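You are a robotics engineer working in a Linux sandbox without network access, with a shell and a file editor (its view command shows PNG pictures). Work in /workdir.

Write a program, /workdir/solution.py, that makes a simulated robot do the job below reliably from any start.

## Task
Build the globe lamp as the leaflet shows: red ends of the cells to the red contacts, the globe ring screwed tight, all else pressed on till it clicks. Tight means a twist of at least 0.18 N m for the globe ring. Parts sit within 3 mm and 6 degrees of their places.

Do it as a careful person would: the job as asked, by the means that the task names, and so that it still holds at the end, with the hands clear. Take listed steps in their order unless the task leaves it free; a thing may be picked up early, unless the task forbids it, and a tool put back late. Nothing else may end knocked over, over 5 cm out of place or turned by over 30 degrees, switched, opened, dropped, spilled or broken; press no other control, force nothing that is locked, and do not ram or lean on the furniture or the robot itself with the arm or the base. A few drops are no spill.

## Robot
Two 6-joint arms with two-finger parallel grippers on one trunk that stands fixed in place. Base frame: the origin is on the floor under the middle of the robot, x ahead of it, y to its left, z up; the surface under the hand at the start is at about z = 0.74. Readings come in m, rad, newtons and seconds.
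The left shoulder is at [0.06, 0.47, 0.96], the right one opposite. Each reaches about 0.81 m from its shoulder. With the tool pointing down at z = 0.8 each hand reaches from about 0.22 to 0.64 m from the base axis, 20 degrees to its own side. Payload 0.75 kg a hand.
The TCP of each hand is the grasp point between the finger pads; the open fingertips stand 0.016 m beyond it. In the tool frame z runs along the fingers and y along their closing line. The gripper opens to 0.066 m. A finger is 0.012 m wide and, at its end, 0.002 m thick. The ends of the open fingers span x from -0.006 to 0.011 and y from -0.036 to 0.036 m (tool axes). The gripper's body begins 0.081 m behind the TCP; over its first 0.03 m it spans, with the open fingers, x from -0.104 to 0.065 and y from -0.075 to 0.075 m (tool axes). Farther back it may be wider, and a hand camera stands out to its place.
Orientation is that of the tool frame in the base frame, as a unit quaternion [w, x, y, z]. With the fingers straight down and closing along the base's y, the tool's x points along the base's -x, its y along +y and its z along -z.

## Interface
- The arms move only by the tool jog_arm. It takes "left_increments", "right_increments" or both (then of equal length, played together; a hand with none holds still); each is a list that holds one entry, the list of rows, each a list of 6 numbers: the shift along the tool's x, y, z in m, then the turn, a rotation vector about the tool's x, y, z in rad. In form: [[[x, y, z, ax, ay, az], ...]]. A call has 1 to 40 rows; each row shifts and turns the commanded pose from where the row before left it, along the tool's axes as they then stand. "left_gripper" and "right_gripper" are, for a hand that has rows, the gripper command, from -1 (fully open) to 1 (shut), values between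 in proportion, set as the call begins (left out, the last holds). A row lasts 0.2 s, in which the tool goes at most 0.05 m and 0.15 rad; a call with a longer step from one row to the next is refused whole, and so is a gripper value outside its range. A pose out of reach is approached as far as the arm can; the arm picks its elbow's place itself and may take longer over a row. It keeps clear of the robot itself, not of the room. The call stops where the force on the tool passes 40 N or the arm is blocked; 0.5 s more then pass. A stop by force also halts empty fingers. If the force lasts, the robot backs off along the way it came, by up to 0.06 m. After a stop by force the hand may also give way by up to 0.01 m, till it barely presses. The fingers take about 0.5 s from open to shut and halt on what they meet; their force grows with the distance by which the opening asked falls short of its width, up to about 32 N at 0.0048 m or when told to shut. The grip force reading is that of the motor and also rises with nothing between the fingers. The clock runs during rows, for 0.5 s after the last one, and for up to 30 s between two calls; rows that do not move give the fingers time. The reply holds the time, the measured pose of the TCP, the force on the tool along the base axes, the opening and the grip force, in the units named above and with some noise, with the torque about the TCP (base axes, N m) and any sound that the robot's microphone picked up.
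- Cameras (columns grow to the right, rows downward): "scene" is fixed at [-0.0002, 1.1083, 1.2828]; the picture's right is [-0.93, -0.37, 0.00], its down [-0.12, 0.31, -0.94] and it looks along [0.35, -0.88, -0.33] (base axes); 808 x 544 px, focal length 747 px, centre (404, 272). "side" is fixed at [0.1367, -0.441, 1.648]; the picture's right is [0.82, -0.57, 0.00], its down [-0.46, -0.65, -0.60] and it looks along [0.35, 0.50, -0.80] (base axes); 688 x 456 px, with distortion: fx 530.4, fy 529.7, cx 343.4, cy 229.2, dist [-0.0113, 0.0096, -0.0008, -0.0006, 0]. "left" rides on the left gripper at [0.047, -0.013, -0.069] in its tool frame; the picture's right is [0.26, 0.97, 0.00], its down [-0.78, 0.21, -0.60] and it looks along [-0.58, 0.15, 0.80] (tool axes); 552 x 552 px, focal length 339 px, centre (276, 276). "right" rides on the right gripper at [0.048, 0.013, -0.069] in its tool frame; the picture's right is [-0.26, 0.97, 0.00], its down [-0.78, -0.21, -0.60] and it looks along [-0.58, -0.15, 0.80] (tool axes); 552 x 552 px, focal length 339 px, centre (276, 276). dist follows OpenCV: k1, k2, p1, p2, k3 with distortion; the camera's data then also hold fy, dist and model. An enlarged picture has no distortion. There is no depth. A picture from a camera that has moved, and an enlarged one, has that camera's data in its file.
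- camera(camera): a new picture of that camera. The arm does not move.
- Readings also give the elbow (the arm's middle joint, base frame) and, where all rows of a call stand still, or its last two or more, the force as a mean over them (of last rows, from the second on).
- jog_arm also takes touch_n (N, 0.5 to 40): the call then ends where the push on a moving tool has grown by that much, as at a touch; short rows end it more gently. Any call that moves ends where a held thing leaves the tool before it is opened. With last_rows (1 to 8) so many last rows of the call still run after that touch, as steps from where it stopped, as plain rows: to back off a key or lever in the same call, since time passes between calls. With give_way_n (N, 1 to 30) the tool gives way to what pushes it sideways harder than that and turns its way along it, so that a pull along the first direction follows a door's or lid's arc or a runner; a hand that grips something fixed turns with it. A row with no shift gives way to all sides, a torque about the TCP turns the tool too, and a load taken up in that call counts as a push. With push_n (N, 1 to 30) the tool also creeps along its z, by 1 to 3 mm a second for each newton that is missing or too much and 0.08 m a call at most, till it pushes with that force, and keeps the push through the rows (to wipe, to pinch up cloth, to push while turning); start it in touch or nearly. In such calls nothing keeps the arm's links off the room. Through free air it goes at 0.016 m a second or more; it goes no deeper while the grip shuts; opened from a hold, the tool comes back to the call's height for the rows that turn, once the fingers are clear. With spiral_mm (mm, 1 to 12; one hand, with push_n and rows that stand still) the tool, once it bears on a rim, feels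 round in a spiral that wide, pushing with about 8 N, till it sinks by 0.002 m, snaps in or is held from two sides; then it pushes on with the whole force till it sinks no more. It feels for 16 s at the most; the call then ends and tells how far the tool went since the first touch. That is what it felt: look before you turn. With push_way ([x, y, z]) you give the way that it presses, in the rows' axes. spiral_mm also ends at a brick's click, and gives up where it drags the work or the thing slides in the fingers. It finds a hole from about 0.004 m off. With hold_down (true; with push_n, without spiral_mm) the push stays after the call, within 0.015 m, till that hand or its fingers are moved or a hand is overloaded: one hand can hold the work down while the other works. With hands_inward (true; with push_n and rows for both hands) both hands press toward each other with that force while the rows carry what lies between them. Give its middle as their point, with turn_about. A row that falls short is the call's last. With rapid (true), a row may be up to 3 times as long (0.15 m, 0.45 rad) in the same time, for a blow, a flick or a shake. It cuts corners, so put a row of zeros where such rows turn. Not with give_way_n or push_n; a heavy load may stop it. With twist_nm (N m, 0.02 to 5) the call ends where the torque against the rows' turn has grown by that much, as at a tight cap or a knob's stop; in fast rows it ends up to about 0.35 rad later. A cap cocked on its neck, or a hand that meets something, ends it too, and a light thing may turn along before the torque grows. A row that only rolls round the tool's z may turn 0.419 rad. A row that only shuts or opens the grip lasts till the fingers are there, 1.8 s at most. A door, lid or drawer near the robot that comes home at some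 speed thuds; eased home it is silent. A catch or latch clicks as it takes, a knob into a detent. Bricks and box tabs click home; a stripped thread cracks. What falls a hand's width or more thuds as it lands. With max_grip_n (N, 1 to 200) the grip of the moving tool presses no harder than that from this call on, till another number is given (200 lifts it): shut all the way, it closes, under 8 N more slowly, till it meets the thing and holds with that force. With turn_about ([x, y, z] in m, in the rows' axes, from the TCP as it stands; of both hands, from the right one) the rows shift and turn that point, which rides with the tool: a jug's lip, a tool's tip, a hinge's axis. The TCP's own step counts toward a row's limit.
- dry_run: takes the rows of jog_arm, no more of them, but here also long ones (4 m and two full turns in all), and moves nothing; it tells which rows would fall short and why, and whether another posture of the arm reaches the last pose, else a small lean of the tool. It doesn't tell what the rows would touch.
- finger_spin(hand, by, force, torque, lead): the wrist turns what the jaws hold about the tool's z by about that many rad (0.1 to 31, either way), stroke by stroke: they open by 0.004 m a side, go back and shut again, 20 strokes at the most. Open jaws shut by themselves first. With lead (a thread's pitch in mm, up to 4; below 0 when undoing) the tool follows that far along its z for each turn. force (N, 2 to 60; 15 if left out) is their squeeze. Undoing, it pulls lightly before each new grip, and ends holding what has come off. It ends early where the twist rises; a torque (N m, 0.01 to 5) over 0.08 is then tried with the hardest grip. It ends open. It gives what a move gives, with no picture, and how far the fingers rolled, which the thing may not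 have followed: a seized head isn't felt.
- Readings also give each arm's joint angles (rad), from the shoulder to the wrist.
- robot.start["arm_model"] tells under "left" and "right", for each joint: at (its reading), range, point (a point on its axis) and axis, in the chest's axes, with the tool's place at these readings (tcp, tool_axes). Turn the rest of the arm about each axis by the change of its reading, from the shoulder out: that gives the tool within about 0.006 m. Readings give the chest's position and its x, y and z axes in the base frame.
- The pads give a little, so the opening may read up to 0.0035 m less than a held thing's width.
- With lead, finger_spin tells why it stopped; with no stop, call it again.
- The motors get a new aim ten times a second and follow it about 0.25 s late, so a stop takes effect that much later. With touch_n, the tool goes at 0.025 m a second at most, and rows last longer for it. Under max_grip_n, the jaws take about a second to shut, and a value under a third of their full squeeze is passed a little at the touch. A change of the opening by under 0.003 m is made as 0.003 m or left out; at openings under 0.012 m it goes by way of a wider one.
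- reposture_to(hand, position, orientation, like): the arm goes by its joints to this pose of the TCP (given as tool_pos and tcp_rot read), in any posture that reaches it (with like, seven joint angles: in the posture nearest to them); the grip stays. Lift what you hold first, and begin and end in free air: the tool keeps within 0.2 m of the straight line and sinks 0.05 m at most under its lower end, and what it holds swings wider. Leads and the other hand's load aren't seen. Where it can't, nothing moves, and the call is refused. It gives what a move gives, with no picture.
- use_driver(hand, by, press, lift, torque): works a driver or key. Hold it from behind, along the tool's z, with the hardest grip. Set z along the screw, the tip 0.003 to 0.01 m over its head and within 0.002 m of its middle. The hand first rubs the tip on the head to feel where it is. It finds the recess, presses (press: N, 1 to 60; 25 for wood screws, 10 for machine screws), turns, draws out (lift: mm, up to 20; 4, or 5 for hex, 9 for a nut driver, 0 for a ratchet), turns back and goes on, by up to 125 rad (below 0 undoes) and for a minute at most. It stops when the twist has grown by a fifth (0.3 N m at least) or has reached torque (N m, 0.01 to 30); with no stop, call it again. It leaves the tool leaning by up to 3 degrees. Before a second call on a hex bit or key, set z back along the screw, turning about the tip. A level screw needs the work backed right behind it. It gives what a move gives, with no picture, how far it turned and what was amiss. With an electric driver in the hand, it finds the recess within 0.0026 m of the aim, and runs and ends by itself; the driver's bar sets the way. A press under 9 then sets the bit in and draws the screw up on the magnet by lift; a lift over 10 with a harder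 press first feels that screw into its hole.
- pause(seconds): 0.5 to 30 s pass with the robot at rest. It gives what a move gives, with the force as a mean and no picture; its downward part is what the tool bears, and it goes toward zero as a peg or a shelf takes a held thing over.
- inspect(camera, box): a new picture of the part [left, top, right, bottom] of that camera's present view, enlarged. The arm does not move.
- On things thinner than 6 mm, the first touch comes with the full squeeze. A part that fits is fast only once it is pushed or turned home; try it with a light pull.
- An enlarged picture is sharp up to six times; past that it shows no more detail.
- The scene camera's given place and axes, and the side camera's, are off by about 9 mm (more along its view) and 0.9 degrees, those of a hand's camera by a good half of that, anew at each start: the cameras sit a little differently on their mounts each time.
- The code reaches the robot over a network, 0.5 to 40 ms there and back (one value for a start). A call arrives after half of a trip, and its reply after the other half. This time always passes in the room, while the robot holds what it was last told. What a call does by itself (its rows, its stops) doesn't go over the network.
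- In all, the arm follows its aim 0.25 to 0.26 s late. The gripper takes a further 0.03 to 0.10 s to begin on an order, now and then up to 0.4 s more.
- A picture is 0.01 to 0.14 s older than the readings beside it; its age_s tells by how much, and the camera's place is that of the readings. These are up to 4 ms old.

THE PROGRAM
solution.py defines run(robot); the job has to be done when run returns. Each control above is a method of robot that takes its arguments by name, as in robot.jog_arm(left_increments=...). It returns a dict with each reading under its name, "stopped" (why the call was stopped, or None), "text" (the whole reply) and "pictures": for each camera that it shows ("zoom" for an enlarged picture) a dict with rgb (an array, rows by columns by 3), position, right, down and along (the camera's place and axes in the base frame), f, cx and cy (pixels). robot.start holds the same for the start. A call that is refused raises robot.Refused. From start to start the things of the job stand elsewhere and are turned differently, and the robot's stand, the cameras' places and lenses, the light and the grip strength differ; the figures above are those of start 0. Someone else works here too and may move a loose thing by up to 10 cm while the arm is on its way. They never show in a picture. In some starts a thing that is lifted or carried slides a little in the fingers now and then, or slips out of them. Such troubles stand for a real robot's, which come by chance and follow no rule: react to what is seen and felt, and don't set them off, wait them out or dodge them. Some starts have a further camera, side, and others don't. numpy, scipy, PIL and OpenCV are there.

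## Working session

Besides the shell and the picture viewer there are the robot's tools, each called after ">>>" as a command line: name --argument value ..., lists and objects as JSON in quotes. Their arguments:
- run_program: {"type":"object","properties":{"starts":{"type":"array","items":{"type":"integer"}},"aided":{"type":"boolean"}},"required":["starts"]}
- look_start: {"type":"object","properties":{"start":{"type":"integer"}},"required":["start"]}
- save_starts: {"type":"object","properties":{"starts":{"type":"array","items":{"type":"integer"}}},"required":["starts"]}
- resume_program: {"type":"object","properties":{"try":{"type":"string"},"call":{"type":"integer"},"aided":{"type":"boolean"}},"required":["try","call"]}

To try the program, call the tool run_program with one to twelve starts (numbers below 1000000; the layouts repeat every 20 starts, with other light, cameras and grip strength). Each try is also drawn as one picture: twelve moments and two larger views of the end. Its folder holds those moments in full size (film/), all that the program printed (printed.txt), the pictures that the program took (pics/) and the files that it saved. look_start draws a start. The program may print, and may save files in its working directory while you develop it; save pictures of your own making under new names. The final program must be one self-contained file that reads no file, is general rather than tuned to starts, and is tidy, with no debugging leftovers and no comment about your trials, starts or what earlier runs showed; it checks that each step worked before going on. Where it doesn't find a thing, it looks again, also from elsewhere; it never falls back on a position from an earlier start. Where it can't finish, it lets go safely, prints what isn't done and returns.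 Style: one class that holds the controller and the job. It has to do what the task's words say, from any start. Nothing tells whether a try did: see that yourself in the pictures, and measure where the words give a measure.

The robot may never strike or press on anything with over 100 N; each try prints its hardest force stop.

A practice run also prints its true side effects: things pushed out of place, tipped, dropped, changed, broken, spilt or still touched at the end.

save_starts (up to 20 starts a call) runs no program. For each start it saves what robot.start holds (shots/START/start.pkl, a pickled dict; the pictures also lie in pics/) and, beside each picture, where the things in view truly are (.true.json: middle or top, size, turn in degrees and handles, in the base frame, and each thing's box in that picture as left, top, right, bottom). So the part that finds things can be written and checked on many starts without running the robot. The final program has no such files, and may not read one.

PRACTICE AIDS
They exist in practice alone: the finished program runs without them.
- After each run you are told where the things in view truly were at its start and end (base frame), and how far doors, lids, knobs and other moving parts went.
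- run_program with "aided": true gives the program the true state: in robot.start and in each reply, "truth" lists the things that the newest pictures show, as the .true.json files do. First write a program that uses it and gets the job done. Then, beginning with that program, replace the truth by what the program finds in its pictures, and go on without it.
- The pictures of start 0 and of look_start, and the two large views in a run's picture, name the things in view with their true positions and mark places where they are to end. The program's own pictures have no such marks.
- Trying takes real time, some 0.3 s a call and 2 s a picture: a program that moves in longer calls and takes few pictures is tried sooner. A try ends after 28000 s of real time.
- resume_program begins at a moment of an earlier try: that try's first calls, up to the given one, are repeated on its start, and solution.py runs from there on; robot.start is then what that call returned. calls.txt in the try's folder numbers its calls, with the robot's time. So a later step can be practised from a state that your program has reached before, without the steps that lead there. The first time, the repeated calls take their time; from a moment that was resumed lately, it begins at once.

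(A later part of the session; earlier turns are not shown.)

>>> run_program --starts '[11]'

```text
start 11: the program ran to its end; ended at 58 s after 74 calls; force stops 0; side effects: none; picture: runs/003_start11/film.png
truly, at the start (base frame, m): lamp base middle [0.487, 0.175, 0.761], turned 98.0 degrees; lamp globe middle [0.573, 0.361, 0.78], turned 177.0 degrees; lamp cell middle [0.463, -0.016, 0.757], turned -79.0 degrees; lamp cell middle [0.506, -0.007, 0.757], turned -79.0 degrees; cell cover middle [0.331, 0.046, 0.759], turned 180.0 degrees; light stick middle [0.508, 0.442, 0.753], turned -87.0 degrees; globe ring middle [0.295, 0.164, 0.749], turned -36.0 degrees; lamp hat middle [0.328, 0.497, 0.756], turned -43.0 degrees; cell rest middle [0.483, -0.012, 0.746], turned -79.0 degrees; wooden ring middle [0.379, 0.302, 0.745], turned -79.0 degrees; lamp leaflet middle [0.754, 0.108, 0.873], turned -77.0 degrees
truly, at the end (base frame, m): lamp base middle [0.487, 0.175, 0.761], turned 98.0 degrees; lamp globe middle [0.573, 0.361, 0.78], turned 177.0 degrees; lamp cell middle [0.463, -0.016, 0.757], turned -79.0 degrees; lamp cell middle [0.506, -0.007, 0.757], turned -79.0 degrees; cell cover middle [0.331, 0.046, 0.759], turned 180.0 degrees; light stick middle [0.508, 0.442, 0.753], turned -87.0 degrees; globe ring middle [0.295, 0.164, 0.749], turned -36.0 degrees; lamp hat middle [0.328, 0.497, 0.756], turned -43.0 degrees; cell rest middle [0.483, -0.012, 0.746], turned -79.0 degrees; wooden ring middle [0.379, 0.302, 0.745], turned -79.0 degrees; lamp leaflet middle [0.754, 0.108, 0.873], turned -77.0 degrees
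 -3.8] 0.066 0.2 []
0.47 33.9 None [0.3512, 0.2287, 1.0315] [-0.009, 0.001, 1.0, 0.007] [-0.2, 1.4, -0.5] 0.066 0.0 []
0.77 34.6 None [0.3517, 0.2282, 1.0316] [-0.007, 0.002, 1.0, 0.005] [3.2, -2.0, 2.9] 0.066 0.2 []
0.48 35.3 None [0.3519, 0.2281, 1.0316] [-0.007, 0.002, 1.0, 0.005] [4.0, -3.6, 3.0] 0.066 0.1 []
0.50 36.0 None [0.3522, 0.2276, 1.0316] [-0.005, 0.002, 1.0, 0.004] [6.8, -5.4, 4.8] 0.066 0.0 []
0.45 36.7 None [0.3527, 0.2273, 1.0316] [-0.004, 0.002, 1.0, 0.003] [5.8, -4.1, 5.4] 0.066 0.0 []
0.49 37.4 None [0.3527, 0.2271, 1.0304] [-0.004, 0.002, 1.0, 0.003] [7.1, -3.7, 6.9] 0.066 0.0 []
0.54 38.1 None [0.3526, 0.2272, 1.0293] [-0.004, 0.002, 1.0, 0.003] [6.4, -4.3, 6.4] 0.066 0.1 []
0.54 38.8 None [0.3526, 0.2272, 1.0292] [-0.004, 0.002, 1.0, 0.003] [5.1, -3.9, 3.9] 0.066 0.0 []
0.55 39.5 None [0.3526, 0.2272, 1.0292] [-0.004, 0.002, 1.0, 0.003] [2.4, -1.9, 0.1] 0.066 0.0 []
0.88 40.2 None [0.3524, 0.2274, 1.0292] [-0.005, 0.002, 1.0, 0.003] [1.1, 0.6, -2.8] 0.066 0.1 []
0.50 40.9 None [0.3518, 0.228, 1.0293] [-0.006, 0.002, 1.0, 0.005] [-4.0, 4.0, -4.6] 0.066 0.0 []
0.50 41.6 None [0.3513, 0.2284, 1.0293] [-0.008, 0.002, 1.0, 0.006] [-2.4, 3.1, -5.8] 0.066 0.1 []
0.47 42.4 None [0.3507, 0.2286, 1.0295] [-0.009, 0.002, 1.0, 0.007] [-6.8, 6.0, -7.7] 0.066 0.0 []
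0.47 43.1 None [0.3507, 0.2286, 1.0295] [-0.009, 0.002, 1.0, 0.007] [-6.5, 4.9, -7.9] 0.066 0.0 []
0.46 43.8 None [0.3509, 0.2284, 1.0311] [-0.009, 0.002, 1.0, 0.007] [-7.0, 6.1, -7.7] 0.066 0.1 []
0.5057315826416016 taken dict_keys(['stopped', 'text', 'taken', 'pictures'])
5.13 52.3 None [0.351, 0.2284, 1.0311] [-0.009, 0.002, 1.0, 0.007] [-6.7, 5.9, -7.9] 0.066 0.1 []
{'stopped': None, 'text': 'left hand would fall short: row 1 (row 1: the arm is stretched; short by 0.312 m and 0.0 rad; no clear posture reaches the last pose from here)', 'left hand would fall short': 'row 1 (row 1: the arm is stretched; short by 0.312 m and 0.0 rad; no clear posture reaches the last pose from here)', 'pictures': {}}
{'stopped': None, 'text': 'every row is in reach', 'every row is in reach': '', 'pictures': {}}
0.90 53.6 None [0.3508, 0.2285, 1.0311] [-0.009, 0.002, 1.0, 0.007] [-5.2, 5.0, -7.1] 0.0329 0.0 []
0.85 54.9 None [0.3513, 0.2283, 1.0323] [-0.008, 0.002, 1.0, 0.006] [-7.4, 5.9, -7.9] 0.017 0.2 []
0.83 56.3 None [0.3513, 0.2283, 1.0323] [-0.008, 0.002, 1.0, 0.006] [-3.8, 2.5, -4.6] 0.0 26.0 []
1.00 57.8 None [0.3513, 0.2283, 1.0323] [-0.008, 0.002, 1.0, 0.006] [-3.4, 3.4, -4.3] 0.066 0.0 []
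```

```bash
cd /workdir; cut -c1-400 runs/003_start11/printed.txt | head -72; ls runs/003_start11/pics
```

```text
['Refused', 'start']
0.59 0.8 None [0.3511, 0.227, 1.0356] [-0.005, 0.001, 1.0, 0.004] [1.4, -1.8, 1.4] 0.066 0.1 []
clock: 0.8
left_tool_pos: [0.3511, 0.227, 1.0356]
left_tcp_rot: [-0.005, 0.001, 1.0, 0.004]
left_ft_force: [1.4, -1.8, 1.4]
left_mean force: [1.07, -1.05, 0.69]
left_ft_torque: [0.06, -0.05, 0.0]
left_opening: 0.066
left_gripper_force: 0.1
left_joint angles: [0.696, 0.077, 0.0, 1.559, 0.0, 1.52, 0.693]
left_elbow: [0.1231, 0.4171, 1.255]
right_tool_pos: [0.3508, -0.0386, 0.9576]
right_tcp_rot: [-0.004, 0.0, 1.0, -0.006]
right_ft_force: [6.0, 9.1, 4.2]
right_mean force: [3.22, 5.46, 1.88]
right_ft_torque: [-0.17, 0.25, -0.01]
right_opening: 0.066
right_gripper_force: 0.1
right_joint angles: [0.977, 0.623, 0.0, 0.984, 0.002, 1.55, 0.976]
right_elbow: [0.1852, -0.2849, 1.1688]
left joints allow a turn about the tool's z of: [3.665, -2.269]
chest position: [0.0001, -0.0001, 0.96]
chest axes: [[1.0, 0.0, 0.0], [0.0, 1.0, 0.0], [0.0, 0.0, 1.0]]
dict_keys(['stopped', 'text', 'clock', 'left_tool_pos', 'left_tcp_rot', 'left_ft_force', 'left_mean force', 'left_ft_torque', 'left_opening', 'left_gripper_force', 'left_joint angles', 'left_elbow', 'right_tool_pos', 'right_tcp_rot', 'right_ft_force', 'right_mean force', 'right_ft_torque', 'right_opening', 'right_gripper_force', 'right_joint angles', 'right_elbow', "left joints allow a turn about 
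0.50 1.5 None [0.3511, 0.227, 1.0356] [-0.005, 0.001, 1.0, 0.004] [1.0, -0.8, 0.4] 0.066 0.0 []
0.52 2.2 None [0.3511, 0.227, 1.0356] [-0.005, 0.001, 1.0, 0.004] [2.6, -1.5, 0.3] 0.066 0.0 []
0.49 2.9 None [0.3511, 0.227, 1.0356] [-0.005, 0.001, 1.0, 0.004] [0.9, -1.4, 0.6] 0.066 0.1 []
0.51 3.6 None [0.3517, 0.2265, 1.0214] [-0.002, 0.001, 1.0, 0.001] [4.4, -3.2, 6.4] 0.066 0.1 []
0.52 4.3 None [0.3513, 0.2269, 1.003] [0.001, 0.001, 1.0, -0.001] [1.8, -1.1, 6.3] 0.066 0.1 []
0.53 5.0 None [0.3514, 0.2268, 0.9833] [0.001, 0.001, 1.0, -0.001] [1.2, -1.2, 6.0] 0.066 0.1 []
0.51 5.7 None [0.3515, 0.2266, 0.9825] [0.001, 0.001, 1.0, -0.001] [2.0, -1.5, 7.3] 0.066 0.1 []
0.79 6.4 None [0.3515, 0.2266, 0.9825] [0.001, 0.001, 1.0, -0.001] [1.5, -1.3, 5.8] 0.066 0.0 []
0.48 7.1 None [0.3492, 0.2286, 0.9905] [-0.009, 0.001, 1.0, 0.007] [-6.8, 5.0, -6.0] 0.066 0.0 []
0.46 7.8 None [0.35, 0.2276, 1.007] [-0.012, 0.001, 1.0, 0.01] [-3.6, 1.5, -9.0] 0.066 0.0 []
0.46 8.5 None [0.351, 0.2266, 1.0256] [-0.014, 0.001, 1.0, 0.011] [-1.8, 1.5, -7.7] 0.066 0.1 []
0.46 9.2 None [0.3512, 0.2265, 1.0262] [-0.014, 0.001, 1.0, 0.011] [-2.4, 1.8, -8.7] 0.066 0.1 []
0.46 9.9 None [0.3512, 0.2265, 1.0262] [-0.014, 0.001, 1.0, 0.011] [-2.0, 2.3, -7.9] 0.066 0.1 []
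0.43 10.6 None [0.3512, 0.2265, 1.0265] [-0.014, 0.001, 1.0, 0.011] [-2.0, 1.1, -8.8] 0.066 0.1 []
0.46 11.3 None [0.3519, 0.226, 1.0277] [-0.012, 0.001, 1.0, 0.011] [-3.5, 2.4, -8.3] 0.066 0.1 []
0.82 12.1 None [0.3526, 0.2269, 1.0281] [-0.012, 0.001, 1.0, 0.01] [-3.7, 2.5, -7.3] 0.066 0.1 []
0.46 12.8 None [0.354, 0.2266, 1.0298] [-0.01, 0.001, 1.0, 0.008] [-6.0, 3.8, -8.1] 0.066 0.0 []
0.46 13.5 None [0.3546, 0.2272, 1.03] [-0.01, 0.001, 1.0, 0.008] [-5.4, 3.0, -7.1] 0.066 0.0 []
0.49 14.2 None [0.3559, 0.2276, 1.032] [-0.009, 0.0, 1.0, 0.007] [-6.7, 4.9, -6.6] 0.066 0.1 []
0.48 14.9 None [0.3574, 0.2273, 1.0337] [-0.007, 0.0, 1.0, 0.005] [-9.1, 5.4, -8.4] 0.066 0.0 []
0.49 15.6 None [0.3574, 0.2273, 1.0338] [-0.007, 0.0, 1.0, 0.005] [-6.9, 5.2, -7.9] 0.066 0.0 []
0.49 16.3 None [0.3574, 0.2273, 1.0338] [-0.007, 0.0, 1.0, 0.005] [-8.1, 4.9, -7.6] 0.066 0.1 []
0.51 17.0 None [0.3574, 0.2273, 1.0337] [-0.007, 0.0, 1.0, 0.005] [-3.5, 2.8, -3.4] 0.066 0.0 []
0.87 17.7 None [0.3574, 0.2273, 1.0337] [-0.007, 0.0, 1.0, 0.005] [-0.1, -0.2, -2.0] 0.066 0.1 []
0.49 18.4 None [0.3574, 0.2273, 1.0337] [-0.007, 0.0, 1.0, 0.005] [4.6, -2.4, 1.0] 0.066 0.0 []
0.48 19.1 None [0.3565, 0.2265, 1.0336] [-0.007, 0.001, 1.0, 0.005] [10.9, -6.8, 5.4] 0.066 0.0 []
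0.48 19.8 None [0.3561, 0.2267, 1.033] [-0.008, 0.001, 1.0, 0.006] [10.0, -8.5, 6.2] 0.066 0.0 []
0.46 20.5 None [0.355, 0.2269, 1.0313] [-0.009, 0.001, 1.0, 0.008] [11.7, -8.5, 6.1] 0.066 0.0 []
0.47 21.2 None [0.354, 0.2271, 1.0304] [-0.011, 0.001, 1.0, 0.009] [12.7, -10.2, 5.7] 0.066 0.1 []
0.45 21.9 None [0.3537, 0.227, 1.0302] [-0.011, 0.001, 1.0, 0.009] [13.8, -9.8, 5.4] 0.066 0.2 []
0.47 22.6 None [0.3531, 0.227, 1.0295] [-0.012, 0.001, 1.0, 0.009] [12.4, -10.9, 5.5] 0.066 0.1 []
0.81 23.3 None [0.3529, 0.2272, 1.0295] [-0.012, 0.001, 1.0, 0.009] [12.6, -11.4, 4.3] 0.066 0.1 []
0.51 24.0 None [0.3531, 0.2291, 1.0298] [-0.012, 0.001, 1.0, 0.009] [13.2, -11.9, 5.0] 0.066 0.1 []
0.49 24.7 None [0.353, 0.2301, 1.0298] [-0.012, 0.0, 1.0, 0.009] [12.5, -10.8, 5.0] 0.066 0.1 []
0.50 25.4 None [0.3532, 0.2312, 1.0292] [-0.012, 0.0, 1.0, 0.009] [13.4, -11.8, 4.4] 0.066 0.1 []
0.47 26.1 None [0.3533, 0.2322, 1.0299] [-0.011, 0.0, 1.0, 0.009] [11.7, -11.6, 4.9] 0.066 0.0 []
0.49 26.9 None [0.3526, 0.2335, 1.0289] [-0.012, 0.0, 1.0, 0.009] [13.3, -11.1, 5.1] 0.066 0.0 []
0.48 27.6 None [0.3525, 0.2335, 1.029] [-0.012, 0.0, 1.0, 0.009] [10.2, -7.7, 2.1] 0.066 0.1 []
0.47 28.3 None [0.3525, 0.2335, 1.029] [-0.012, 0.0, 1.0, 0.009] [3.9, -3.0, -1.8] 0.066 0.1 []
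0.81 29.0 None [0.3522, 0.2332, 1.029] [-0.012, 0.001, 1.0, 0.009] [2.7, -1.5, -3.0] 0.066 0.1 []
0.49 29.7 None [0.3514, 0.2322, 1.0289] [-0.012, 0.001, 1.0, 0.009] [1.2, -1.3, -2.9] 0.066 0.0 []
0.53 30.4 None [0.3513, 0.232, 1.0289] [-0.012, 0.001, 1.0, 0.009] [-1.2, 1.8, -4.9] 0.066 0.1 []
0.50 31.1 None [0.3511, 0.2308, 1.0299] [-0.011, 0.001, 1.0, 0.009] [-4.7, 4.6, -7.6] 0.066 0.0 []
0.50 31.8 None [0.3509, 0.2298, 1.0305] [-0.01, 0.001, 1.0, 0.008] [-5.5, 5.7, -7.3] 0.066 0.1 []
0.51 32.5 None [0.3515, 0.2293, 1.0316] [-0.009, 0.001, 1.0, 0.007] [-5.3, 5.7, -6.9] 0.066 0.0 []
0.49 33.2 None [0.3513, 0.229, 1.0316] [-0.009, 0.001, 1.0, 0.007] [-2.0, 3.5, -3.8] 0.066 0.2 []
000_left.json
000_left.png
000_right.json
000_right.png
000_scene.json
000_scene.png
000_side.json
000_side.png
070_left.json
070_left.png
076_left.json
076_left.png
078_left.json
078_left.png
080_left.json
080_left.png
083_left.json
083_left.png
```

```bash
cd /workdir; cat > dev/kin.py <<'E'
import numpy as np
from scipy.spatial.transform import Rotation as Rot
def rv(v): return Rot.from_rotvec(v).as_matrix()
def logr(R): return Rot.from_matrix(R).as_rotvec()
def quat(q): return Rot.from_quat([q[1],q[2],q[3],q[0]]).as_matrix()
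IDX=[0,1,3,4,5,6]
class Kin:
    def __init__(s,start,hand):
        m=start['arm_model'][hand]; c=np.array(start['chest position'])
        s.at=np.array(m['at'])[IDX]; s.rng=np.array(m['range'])[IDX]
        s.pt=np.array(m['point'])[IDX]+c; s.ax=np.array(m['axis'])[IDX]; s.ax/=np.linalg.norm(s.ax,axis=1)[:,None]
        s.p0=np.array(m['tcp'])+c
        u,_,vt=np.linalg.svd(np.array(m['tool_axes']).T); s.R0=u@vt
        s.sh=s.pt[1]
    def fk(s,q,jac=False):
        R=np.eye(3); t=np.zeros(3); A=[];P=[]
        for i in range(6):
            A.append(R@s.ax[i]); P.append(R@s.pt[i]+t)
            Ri=rv(s.ax[i]*(q[i]-s.at[i]))
            t=t+R@(s.pt[i]-Ri@s.pt[i]); R=R@Ri
        p=R@s.p0+t; R=R@s.R0
        if not jac: return p,R
        A=np.array(A);P=np.array(P)
        return p,R,np.vstack([np.cross(A,p-P).T,A.T]),A,P
    def ik(s,p,R,q):
        q=np.array(q,float)
        for i in range(60):
            a,B,J,_,_=s.fk(q,True)
            e=np.r_[p-a,logr(R@B.T)]
            if np.abs(e).max()<1e-6: break
            d=np.linalg.solve(J.T@J+1e-6*np.eye(6),J.T@e)
            q+=d/max(1,np.abs(d).max()/0.3)
        return q,np.abs(e).max()
DOWN=np.diag([-1.,1,-1])
def tool(yaw,tilt=0,taz=None):
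    "yaw: heading of -x tool; tilt outward along taz"
    if taz is None: taz=yaw
    return rv(np.array([np.sin(taz),-np.cos(taz),0])*tilt)@rv([0,0,yaw])@DOWN
class Arm:
    def __init__(s,robot,hand):
        s.r=robot;s.h=hand;s.k=Kin(robot.start,hand)
        s.last=robot.start
        s.cp,s.cR=s.k.p0.copy(),s.k.R0.copy()
    def pose(s): return np.array(s.last[s.h+'_tool_pos']),quat(s.last[s.h+'_tcp_rot'])
    def q(s): return np.array(s.last[s.h+'_joint angles'])[IDX]
    def rows(s,p,R,v=0.04,w=0.13):
        rvec=logr(s.cR.T@R)
        n=int(max(1,np.ceil(np.linalg.norm(p-s.cp)/v),np.ceil(np.linalg.norm(rvec)/w)))
        out=[];d=(p-s.cp)/n
        for i in range(n):
            out.append(list(s.cR.T@d)+list(rvec/n))
            s.cp=s.cp+d; s.cR=s.cR@rv(rvec/n)
        return out
    def go(s,p,R,v=0.04,w=0.13,still=1,grip=None,**kw):
        rows=s.rows(np.array(p,float),R,v,w)+[[0]*6]*still
        rows=[[float(x) for x in r] for r in rows]
        if grip is not None: kw[s.h+'_gripper']=grip
        for i in range(0,len(rows),40):
            s.last=s.r.jog_arm(**{s.h+'_increments':[rows[i:i+40]]},**kw)
        return s.last
E
cat > solution.py <<'E'
import sys; sys.path.insert(0,'/workdir/dev')
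import numpy as np, pickle
from kin import *
def run(robot):
    rng=np.random.default_rng(1)
    log=[]
    arms={h:Arm(robot,h) for h in ('left','right')}
    for h,sg in (('left',1),('right',-1)):
        arms[h].go([0.3,0.45*sg,1.05],tool(-0.3*sg))
    for h,sg in (('left',1),('right',-1)):
        a=arms[h]
        n=0
        while n<40:
            p=np.array([rng.uniform(0.3,0.56),sg*rng.uniform(-0.05,0.42),rng.uniform(0.86,0.98)])
            az=np.arctan2(p[1]-a.k.sh[1],p[0]-a.k.sh[0])
            R=tool(az+rng.uniform(-1.8,1.8),rng.uniform(-0.2,0.6),az+rng.uniform(-0.8,0.8))
            q,e=a.k.ik(p,R,a.q())
            if e>1e-4 or q[2]<0.45 or abs(q[5])>2.6: continue
            if abs(logr(R@a.cR.T)[2])>2: continue
            n+=1
            r=a.go(p,R)
            pic=robot.camera(camera=h)['pictures'][h]
            log.append(dict(h=h,cp=a.cp,cR=a.cR,qc=q,r={k:v for k,v in r.items() if k!='pictures'},pic=pic))
            if r['stopped']: print(r['stopped'])
        a.go([0.3,0.45*sg,1.05],tool(-0.3*sg))
    pickle.dump((robot.start,log),open('log.pkl','wb'))
E
```

```text
(no output)
```

>>> run_program --starts '[11,16]'

```text
start 11: the program ran to its end; ended at 209 s after 164 calls; force stops 0; side effects: none; picture: runs/004_start11/film.png
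truly, at the start (base frame, m): lamp base middle [0.487, 0.175, 0.761], turned 98.0 degrees; lamp globe middle [0.573, 0.361, 0.78], turned 177.0 degrees; lamp cell middle [0.463, -0.016, 0.757], turned -79.0 degrees; lamp cell middle [0.506, -0.007, 0.757], turned -79.0 degrees; cell cover middle [0.331, 0.046, 0.759], turned 180.0 degrees; light stick middle [0.508, 0.442, 0.753], turned -87.0 degrees; globe ring middle [0.295, 0.164, 0.749], turned -36.0 degrees; lamp hat middle [0.328, 0.497, 0.756], turned -43.0 degrees; cell rest middle [0.483, -0.012, 0.746], turned -79.0 degrees; wooden ring middle [0.379, 0.302, 0.745], turned -79.0 degrees; lamp leaflet middle [0.754, 0.108, 0.873], turned -77.0 degrees
truly, at the end (base frame, m): lamp base middle [0.487, 0.175, 0.761], turned 98.0 degrees; lamp globe middle [0.573, 0.361, 0.78], turned 177.0 degrees; lamp cell middle [0.463, -0.016, 0.757], turned -79.0 degrees; lamp cell middle [0.506, -0.007, 0.757], turned -79.0 degrees; cell cover middle [0.331, 0.046, 0.759], turned 180.0 degrees; light stick middle [0.508, 0.442, 0.753], turned -87.0 degrees; globe ring middle [0.295, 0.164, 0.749], turned -36.0 degrees; lamp hat middle [0.328, 0.497, 0.756], turned -43.0 degrees; wooden ring middle [0.379, 0.302, 0.745], turned -79.0 degrees

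start 16: the program ran to its end; ended at 213 s after 164 calls; force stops 0; side effects: none; picture: runs/004_start16/film.png
truly, at the start (base frame, m): lamp base middle [0.474, 0.028, 0.761], turned 11.0 degrees; lamp globe middle [0.567, 0.374, 0.78], turned -60.0 degrees; lamp cell middle [0.484, -0.115, 0.757], turned -63.0 degrees; lamp cell middle [0.524, -0.096, 0.757], turned -63.0 degrees; cell cover middle [0.491, -0.235, 0.759], turned -152.0 degrees; light stick middle [0.619, 0.083, 0.753], turned 58.0 degrees; globe ring middle [0.406, 0.331, 0.749], turned 50.0 degrees; lamp hat middle [0.592, 0.258, 0.756], turned -116.0 degrees; wooden ring middle [0.409, 0.235, 0.745], turned -84.0 degrees; cell rest middle [0.502, -0.106, 0.746], turned -63.0 degrees; lamp leaflet middle [0.787, 0.187, 0.873], turned -81.0 degrees
truly, at the end (base frame, m): lamp base middle [0.474, 0.028, 0.761], turned 11.0 degrees; lamp globe middle [0.567, 0.374, 0.78], turned -60.0 degrees; lamp cell middle [0.484, -0.115, 0.757], turned -63.0 degrees; lamp cell middle [0.524, -0.096, 0.757], turned -63.0 degrees; cell cover middle [0.491, -0.235, 0.759], turned -152.0 degrees; light stick middle [0.619, 0.083, 0.753], turned 58.0 degrees; globe ring middle [0.406, 0.331, 0.749], turned 50.0 degrees; lamp hat middle [0.592, 0.258, 0.756], turned -116.0 degrees; wooden ring middle [0.409, 0.235, 0.745], turned -84.0 degrees
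```

```bash
cd /workdir; python3 -c "
import pickle,cv2,numpy as np
st,log=pickle.load(open('runs/004_start11/log.pkl','rb'))
ims=[l['pic']['rgb'][:,:,::-1] for l in log]
sel=[0,1,2,3,4,5,40,41,42]
cv2.imwrite('dev/a.jpg',np.vstack([np.hstack([ims[k] for k in sel[i:i+3]]) for i in (0,3,6)]),[1,92])
import sys; sys.path.insert(0,'dev')
from kin import *
np.set_printoptions(precision=1,suppress=True,linewidth=200)
qp=None
for l in log[:16]:
    h=l['h']; q=np.array(l['r'][h+'_joint angles'])[IDX]
    k=Kin(st,h); p,R=k.fk(q)
    print((q-l['qc'])*1000, np.sign(q-qp) if qp is not None else '', (np.array(l['r'][h+'_tool_pos'])-l['cp'])*1000, (np.array(l['r'][h+'_tool_pos'])-p)*1000, logr(quat(l['r'][h+'_tcp_rot'])@R.T)*1000)
    qp=q
"
```

```text
[ -3.2 -11.7  10.7  12.3   5.5 -15.9]  [-3.9  0.6  1.8] [0.2 0.6 0.2] [-0.3 -1.2  2.2]
[ 0.3 -2.8  1.6 -3.9  1.7  5.3] [ 1.  1. -1. -1.  1. -1.] [-0.1  0.8  0.8] [-0.2  0.  -0.4] [-0.6  1.2 -0. ]
[ 2.8 35.5 -9.8 -0.9 -0.3  2.7] [-1. -1.  1.  1. -1. -1.] [  0.2  -2.  -16.9] [-0.1  0.3 -0.3] [0.8 1.6 1.8]
[-0.7 16.3 -4.2  6.6 -2.8 -9.9] [-1. -1.  1.  1. -1.  1.] [ 1.  -1.1 -3.9] [0.  0.5 0. ] [0.8 0.1 1.8]
[ -1.9 -12.7  12.6  -1.6   7.7   3.7] [ 1.  1. -1.  1. -1.  1.] [-1.3  4.4  1.7] [-0.  -0.1  0.1] [-1.2  0.5 -0.9]
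[  2.9 -12.5  16.6 -10.6  -2.9   7. ] [-1.  1. -1.  1.  1. -1.] [-2.   2.5  1.7] [-0.1 -0.2  0.6] [-1.4 -1.3 -0.4]
[  3.   19.7  -2.7   3.5 -10.   -7.8] [-1. -1.  1. -1.  1.  1.] [ 0.8 -3.  -6.5] [-0.2  0.   0.2] [-0.5 -0.5 -0.9]
[ 3.2 12.6 -1.9  2.1 -2.6  1.8] [ 1. -1.  1.  1. -1. -1.] [-0.7 -1.2 -3.8] [-0.3  0.1 -0.1] [ 0.5  1.9 -0.5]
[ -0.9 -13.7  16.5  10.9  -7.4  -6.1] [-1.  1. -1.  1.  1. -1.] [-2.9 -0.4  1.8] [ 0.  -0.1 -0.3] [0.1 1.9 0.7]
[ -3.4  -4.   -2.    9.2   9.6 -10.3] [ 1.  1. -1. -1. -1.  1.] [-0.5  1.2  2.5] [ 0.   0.1 -0.2] [-0.4 -1.8  0.2]
[-1.7 24.8 -4.8 11.4 -5.1 -5.9] [-1. -1.  1.  1. -1. -1.] [ 1.8 -1.9 -8.9] [ 0.2 -0.  -0.3] [ 0.5 -0.6 -1.4]
[ -0.4 -11.9   9.8  -2.7   1.    3.8] [ 1.  1. -1. -1.  1. -1.] [-0.7  2.3  3.1] [-0.1 -0.   0.1] [ 0.  -0.1 -0.1]
[  0.9  -7.5   7.6   7.1  -1.3 -11.4] [-1.  1. -1.  0.  1.  1.] [-1.8 -0.9  1.8] [ 0.3 -0.1  0.2] [-0.3 -2.1  1. ]
[  1.2  21.8  -6.2  10.4   6.8 -11.8] [-1. -1.  1.  1. -1.  1.] [-1.4 -1.3 -7.2] [-0.2  0.6 -0.3] [ 0.1  1.9 -0.8]
[ -3.9 -15.   12.4   5.6  -6.4  -4.4] [ 1.  1. -1. -1.  1.  1.] [-0.2  2.1  3.7] [0.4 0.2 0.5] [-0.6 -0.8  0.3]
[-1.2 20.7  7.7 10.6 -4.  -8.2] [-1. -1. -1.  1.  1. -1.] [ -3.3   0.1 -11.7] [-0.3  0.2 -0.1] [-0.5 -0.9  0.8]
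```

View /workdir/dev/a.jpg

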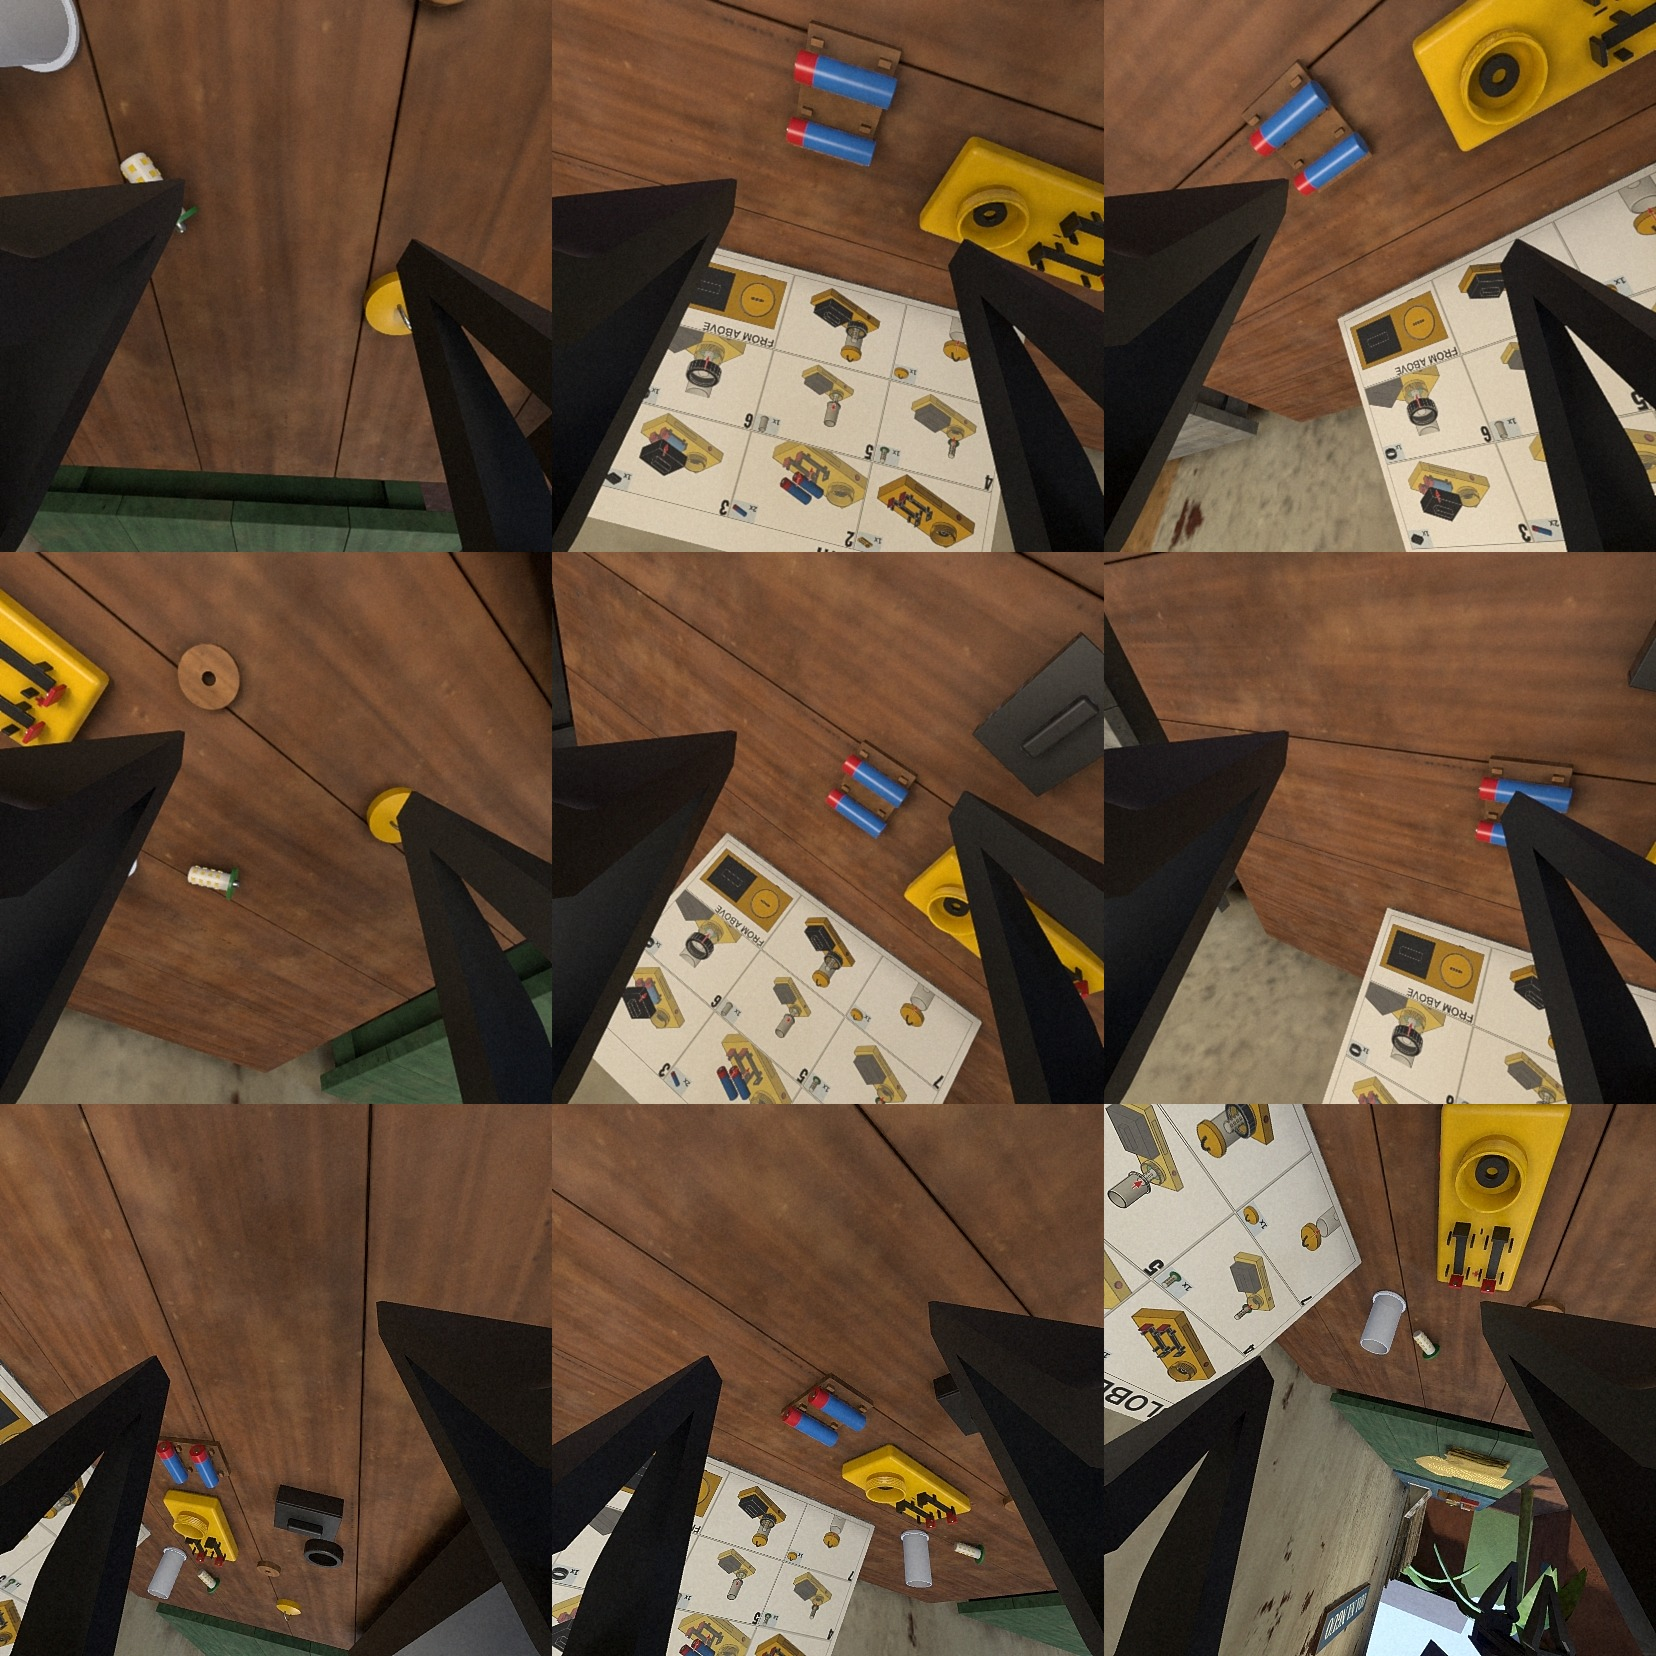

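```bash
cd /workdir; cat > dev/sfm.py <<'E'
import sys,pickle,cv2,numpy as np
sys.path.insert(0,'/workdir/dev')
from kin import *
from scipy.optimize import least_squares
from scipy.sparse import lil_matrix
Z=0.74; S=0.001; X0,Y0=0.1,-0.7; NX,NY=850,1400
def cam(p):
    u,_,vt=np.linalg.svd(np.array([p['right'],p['down'],p['along']]).T)
    return np.array(p['position'],float),u@vt
def K(p): return np.array([[p['f'],0,p['cx']-0.5],[0,p['f'],p['cy']-0.5],[0,0,1]])
def Hmat(p,c,R): # map px (col=y,row=x) -> image
    return K(p)@R.T@np.array([[0,S,X0-c[0]],[S,0,Y0-c[1]],[0,0,Z-c[2]]])
def tmask(rgb):
    b=cv2.GaussianBlur(rgb,(0,0),1.5).astype(np.float32)+1
    r,g,bl=b[...,0],b[...,1],b[...,2]
    m=((r/g>1.2)&(r/g<2.1)&(g/bl>1.1)&(g/bl<2.2)&(r>45)).astype(np.uint8)
    m=cv2.morphologyEx(m,cv2.MORPH_CLOSE,np.ones((9,9),np.uint8))
    return cv2.erode(m,np.ones((7,7),np.uint8))
def ortho(p,c,R):
    m=tmask(p['rgb']); g=np.log(cv2.GaussianBlur(p['rgb'].astype(np.float32).sum(2),(0,0),0.7)+30)
    H=Hmat(p,c,R); f=cv2.INTER_LINEAR|cv2.WARP_INVERSE_MAP
    M=cv2.warpPerspective(m.astype(np.float32),H,(NY,NX),flags=f)>0.99
    xx,yy=np.meshgrid(X0+S*np.arange(NX),Y0+S*np.arange(NY),indexing='ij')
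    d=np.stack([xx-c[0],yy-c[1],0*xx+Z-c[2]],-1)
    M&=(d@R[:,2]>0.03)&(np.linalg.norm(d,axis=2)<min(0.5,2.3*(c[2]-Z)))
    M=M.astype(np.float32)
    G=cv2.warpPerspective(g,H,(NY,NX),flags=f)*M
    bl=lambda s:cv2.GaussianBlur(G,(0,0),s)/(cv2.GaussianBlur(M,(0,0),s)+1e-6)
    return (bl(0.8)-bl(8))*M,M
def back(p,c,R,uv):
    d=np.c_[uv,np.ones(len(uv))]@np.linalg.inv(K(p)).T@R.T
    return (c+d*((Z-c[2])/d[:,2:]))[:,:2]
if __name__=='__main__':
    run=sys.argv[1]
    st,log=pickle.load(open(run+'/log.pkl','rb'))
    sift=cv2.SIFT_create(1500,contrastThreshold=0.02,edgeThreshold=8)
    F=[]
    for i,l in enumerate(log):
        p=l['pic'];c,R=cam(p);G,M=ortho(p,c,R)
        im=np.clip(128+G*900,0,255).astype(np.uint8)
        if i==1: cv2.imwrite('dev/a.png',im)
        kp=sift.detect(im,cv2.erode(M,np.ones((11,11))).astype(np.uint8))
        kp=list({k.pt:k for k in kp}.values())
        for k in kp:k.angle=0
        kp,de=sift.compute(im,kp)
        xy=np.array([k.pt for k in kp]).reshape(-1,2)
        uv=cv2.perspectiveTransform(xy[None],Hmat(p,c,R))[0] if len(xy) else xy
        F.append((xy,uv,de))
    bf=cv2.BFMatcher();P=[]
    for i in range(len(log)):
        for j in range(i):
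            if len(F[i][0])<10 or len(F[j][0])<10: continue
            mk=(np.linalg.norm(F[i][0][:,None]-F[j][0][None],axis=2)<90).astype(np.uint8)
            if mk.sum()<500: continue
            ms=[m[0] for m in bf.knnMatch(F[i][2],F[j][2],2,mask=mk) if len(m)==2 and m[0].distance<0.75*m[1].distance]
            if len(ms)<15: continue
            a=np.array([m.queryIdx for m in ms]);b=np.array([m.trainIdx for m in ms])
            H,inl=cv2.findHomography(F[i][0][a],F[j][0][b],cv2.RANSAC,1.2)
            if H is None or inl.sum()<15: continue
            inl=inl[:,0]>0
            P.append((i,j,F[i][1][a[inl]],F[j][1][b[inl]]))
    print(len(P),np.median([len(p[2]) for p in P]),[len(f[0]) for f in F])
    pickle.dump(P,open(run+'/pairs.pkl','wb'))
E
time python3 dev/sfm.py runs/004_start11
```

```text
1460 35.0 [1079, 1043, 984, 1067, 1053, 1074, 1071, 1005, 768, 1079, 954, 1034, 696, 1016, 931, 1008, 1068, 502, 985, 811, 891, 1065, 677, 1115, 1015, 958, 1013, 1088, 975, 1046, 982, 992, 946, 845, 1103, 981, 1026, 1107, 985, 1023, 1081, 1056, 647, 1057, 1062, 1107, 1033, 1084, 997, 1026, 1078, 1133, 1026, 1018, 1069, 1108, 1091, 1102, 1118, 1073, 1015, 1103, 1020, 1082, 1092, 1106, 1111, 1088, 1037, 973, 1136, 1087, 1074, 1008, 1115, 1051, 968, 1086, 1030, 1059]
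real	3m16.723s
user	3m33.255s
sys	0m2.580s
```

View /workdir/dev/a.png

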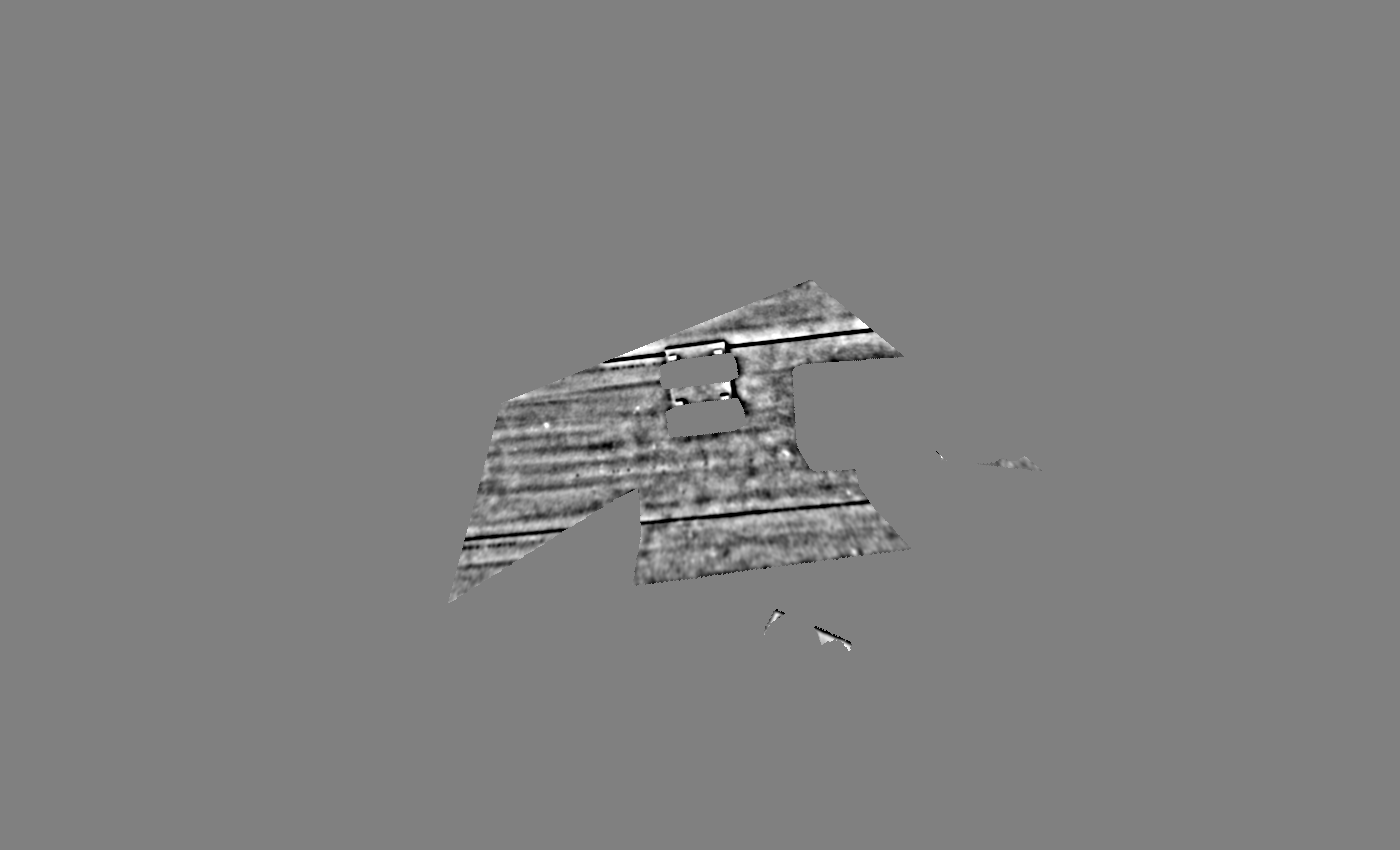

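```bash
cd /workdir; cat > dev/ba.py <<'E'
import sys; sys.path.insert(0,'/workdir/dev')
from sfm import *
np.set_printoptions(precision=2,suppress=True,linewidth=200)
def ground(p,c,R,uv):
    d=np.c_[uv,np.ones(len(uv))]@np.linalg.inv(K(p)).T@R.T
    t=(Z-c[2])/d[:,2]; v=d*t[:,None]
    A=np.zeros((len(uv),2,3));A[:,0,0]=A[:,1,1]=1;A[:,:,2]=-d[:,:2]/d[:,2:]
    Sx=np.zeros((len(uv),3,3));Sx[:,0,1]=v[:,2];Sx[:,0,2]=-v[:,1];Sx[:,1,0]=-v[:,2];Sx[:,1,2]=v[:,0];Sx[:,2,0]=v[:,1];Sx[:,2,1]=-v[:,0]
    return (c+v)[:,:2],np.concatenate([A,A@Sx],2)
def solve(log,P):
    C0=[cam(l['pic']) for l in log]; C=[(c.copy(),R.copy()) for c,R in C0]; n=len(C)
    for it in range(14):
        H=np.zeros((6*n,6*n));g=np.zeros(6*n);E=[]
        sig=max(0.0004,0.03*0.55**it)
        for i,j,a,b in P:
            x,Ja=ground(log[i]['pic'],*C[i],a);y,Jb=ground(log[j]['pic'],*C[j],b)
            r=x-y;e=np.linalg.norm(r,axis=1);E.append(e)
            w=1/(1+(e/sig)**2)/sig**2
            J=np.concatenate([Ja,-Jb],2);ix=np.r_[6*i:6*i+6,6*j:6*j+6]
            H[np.ix_(ix,ix)]+=np.einsum('n,nki,nkj->ij',w,J,J);g[ix]+=np.einsum('n,nki,nk->i',w,J,r)
        for i in range(n):
            w=np.r_[[1/0.01**2]*3,[1/0.06**2]*3];r=np.r_[C[i][0]-C0[i][0],logr(C[i][1]@C0[i][1].T)]
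            H[6*i:6*i+6,6*i:6*i+6]+=np.diag(w);g[6*i:6*i+6]+=w*r
        # gauge: mean height held
        v=np.zeros(6*n);v[2::6]=1/n;H+=1e13*np.outer(v,v);g+=1e13*v*np.mean([C[i][0][2]-C0[i][0][2] for i in range(n)])
        d=-np.linalg.solve(H,g).reshape(n,6)
        C=[(c+x[:3],rv(x[3:])@R) for (c,R),x in zip(C,d)]
    print('res',np.median(np.concatenate(E))*1000)
    return C,C0
if __name__=='__main__':
    run=sys.argv[1]
    st,log=pickle.load(open(run+'/log.pkl','rb'));P=pickle.load(open(run+'/pairs.pkl','rb'))
    C,C0=solve(log,P)
    pickle.dump(C,open(run+'/cams.pkl','wb'))
    for i in list(range(0,12))+list(range(40,52)):
        l=log[i];Rt=quat(l['r'][l['h']+'_tcp_rot'])
        print(i,(C[i][0]-C0[i][0])*1000,np.degrees(logr(C[i][1]@C0[i][1].T)),np.degrees(Rt.T@logr(C[i][1]@C0[i][1].T)),np.array(l['r'][l['h']+'_joint angles'])[IDX])
E
time python3 dev/ba.py runs/004_start11; (python3 dev/sfm.py runs/004_start16; python3 dev/ba.py runs/004_start16) > dev/o16.txt 2>&1 &
```

```text
res 0.6769957181549112
0 [ 9.78 -0.51 -0.03] [-0.83 -0.68  4.1 ] [ 0.87  0.53 -4.11] [0.19 0.19 1.96 0.02 0.95 1.59]
1 [ 4.15 -5.75  0.1 ] [-2.08  0.16  3.52] [ 1.01  0.03 -3.97] [ 0.96  0.78  0.81 -0.2   1.34  1.09]
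2 [-2.36 -5.47 -2.84] [-1.99 -0.1   3.67] [ 0.74 -1.14 -3.95] [ 0.82  0.65  0.99 -0.09  1.34  0.08]
3 [ 8.51 -8.07 -1.81] [-0.62 -0.72  3.96] [ 1.11 -0.15 -3.92] [ 0.44 -0.04  2.04  0.03  1.19  1.  ]
4 [ 6.55 -4.74  3.48] [-1.88  1.37  3.61] [ 1.01 -0.09 -4.18] [1.02 0.4  1.42 0.04 0.83 1.28]
5 [ 2.8  -5.26  2.59] [-1.49  1.26  3.81] [ 0.94 -0.81 -4.1 ] [0.97 0.61 1.14 0.21 0.97 0.65]
6 [10.69 -4.55 -2.4 ] [-0.65 -0.53  3.95] [ 0.76  0.62 -3.92] [0.64 0.15 1.75 0.   1.32 1.66]
7 [ 5.12 -9.97  1.49] [-1.59  0.18  4.15] [ 0.76 -0.71 -4.33] [ 0.67 -0.06  2.24  0.07  0.65  0.74]
8 [-6.71 -5.46 -2.18] [-1.45 -0.33  3.97] [-0.48 -1.35 -3.98] [ 0.4   0.42  1.34  0.14  1.18 -0.66]
9 [-5.28 -2.5  -2.  ] [-2.07  0.48  3.71] [ 0.07 -1.39 -4.04] [ 0.82  0.81  0.84  0.04  1.16 -0.31]
10 [-3.66 -8.28 -2.2 ] [-1.28 -0.62  4.03] [-0.13 -1.23 -4.09] [ 0.29  0.16  1.78  0.05  1.06 -0.53]
11 [-6.06  0.01 -2.89] [-1.62  0.01  3.92] [-0.3  -1.46 -3.97] [ 1.01  0.53  1.35 -0.01  1.21 -0.66]
40 [-2.54  0.99 -3.42] [ 3.92 -0.03 -3.95] [ 1.38 -2.62  4.71] [ 0.52 -0.05  2.23 -0.09  0.75 -1.38]
41 [-5.08  4.27 -2.08] [ 4.46  1.92 -3.22] [-2.95 -2.92  4.09] [ 0.87  0.17  1.88 -0.18  0.94 -0.28]
42 [-0.4  -1.76  6.34] [ 5.08  1.   -1.44] [ 1.79 -4.14  2.93] [ 0.78  0.95  0.44  0.17  1.23 -1.19]
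43 [-3.3   4.16 -0.1 ] [ 4.21  1.54 -3.44] [-2.21 -3.63  3.72] [ 0.82  0.26  1.76  0.04  1.04 -0.51]
44 [-3.21  6.81  1.59] [ 4.8   2.23 -2.66] [-5.3 -0.8  2.5] [ 0.91  0.43  1.4  -0.07  1.37  0.3 ]
45 [-0.8  -2.54 -1.22] [ 2.47 -1.18 -4.9 ] [ 3.42 -0.32  4.44] [ 0.14  0.22  1.9   0.52  0.81 -2.09]
46 [-3.97  5.14 -0.91] [ 4.28  1.48 -3.38] [-2.87 -3.46  3.42] [ 0.79  0.27  1.73  0.01  1.13 -0.41]
47 [-0.87 -1.21 -2.1 ] [ 4.01 -0.15 -3.55] [ 2.62 -2.53  3.93] [ 0.56  0.27  1.77 -0.04  1.   -1.72]
48 [-2.99 -2.19 -4.88] [ 3.97  3.57 -1.8 ] [-2.38 -3.3   3.9 ] [ 1.16  0.26  1.56 -0.43  1.02 -0.5 ]
49 [-3.56  1.85 -1.26] [ 4.44  0.93 -2.66] [-1.55 -4.13  2.86] [ 0.64  0.59  1.19  0.01  1.31 -0.76]
50 [ 3.08 10.74  6.46] [ 5.19  1.48 -3.12] [-4.2   3.36  3.15] [0.83 0.4  1.5  0.   1.23 1.22]
51 [-4.76 10.53 -3.3 ] [ 5.18  0.71 -2.83] [-3.24 -1.12  4.85] [ 0.52 -0.02  2.12 -0.44  0.69  0.21]
real	0m6.948s
user	0m6.970s
sys	0m0.140s
```

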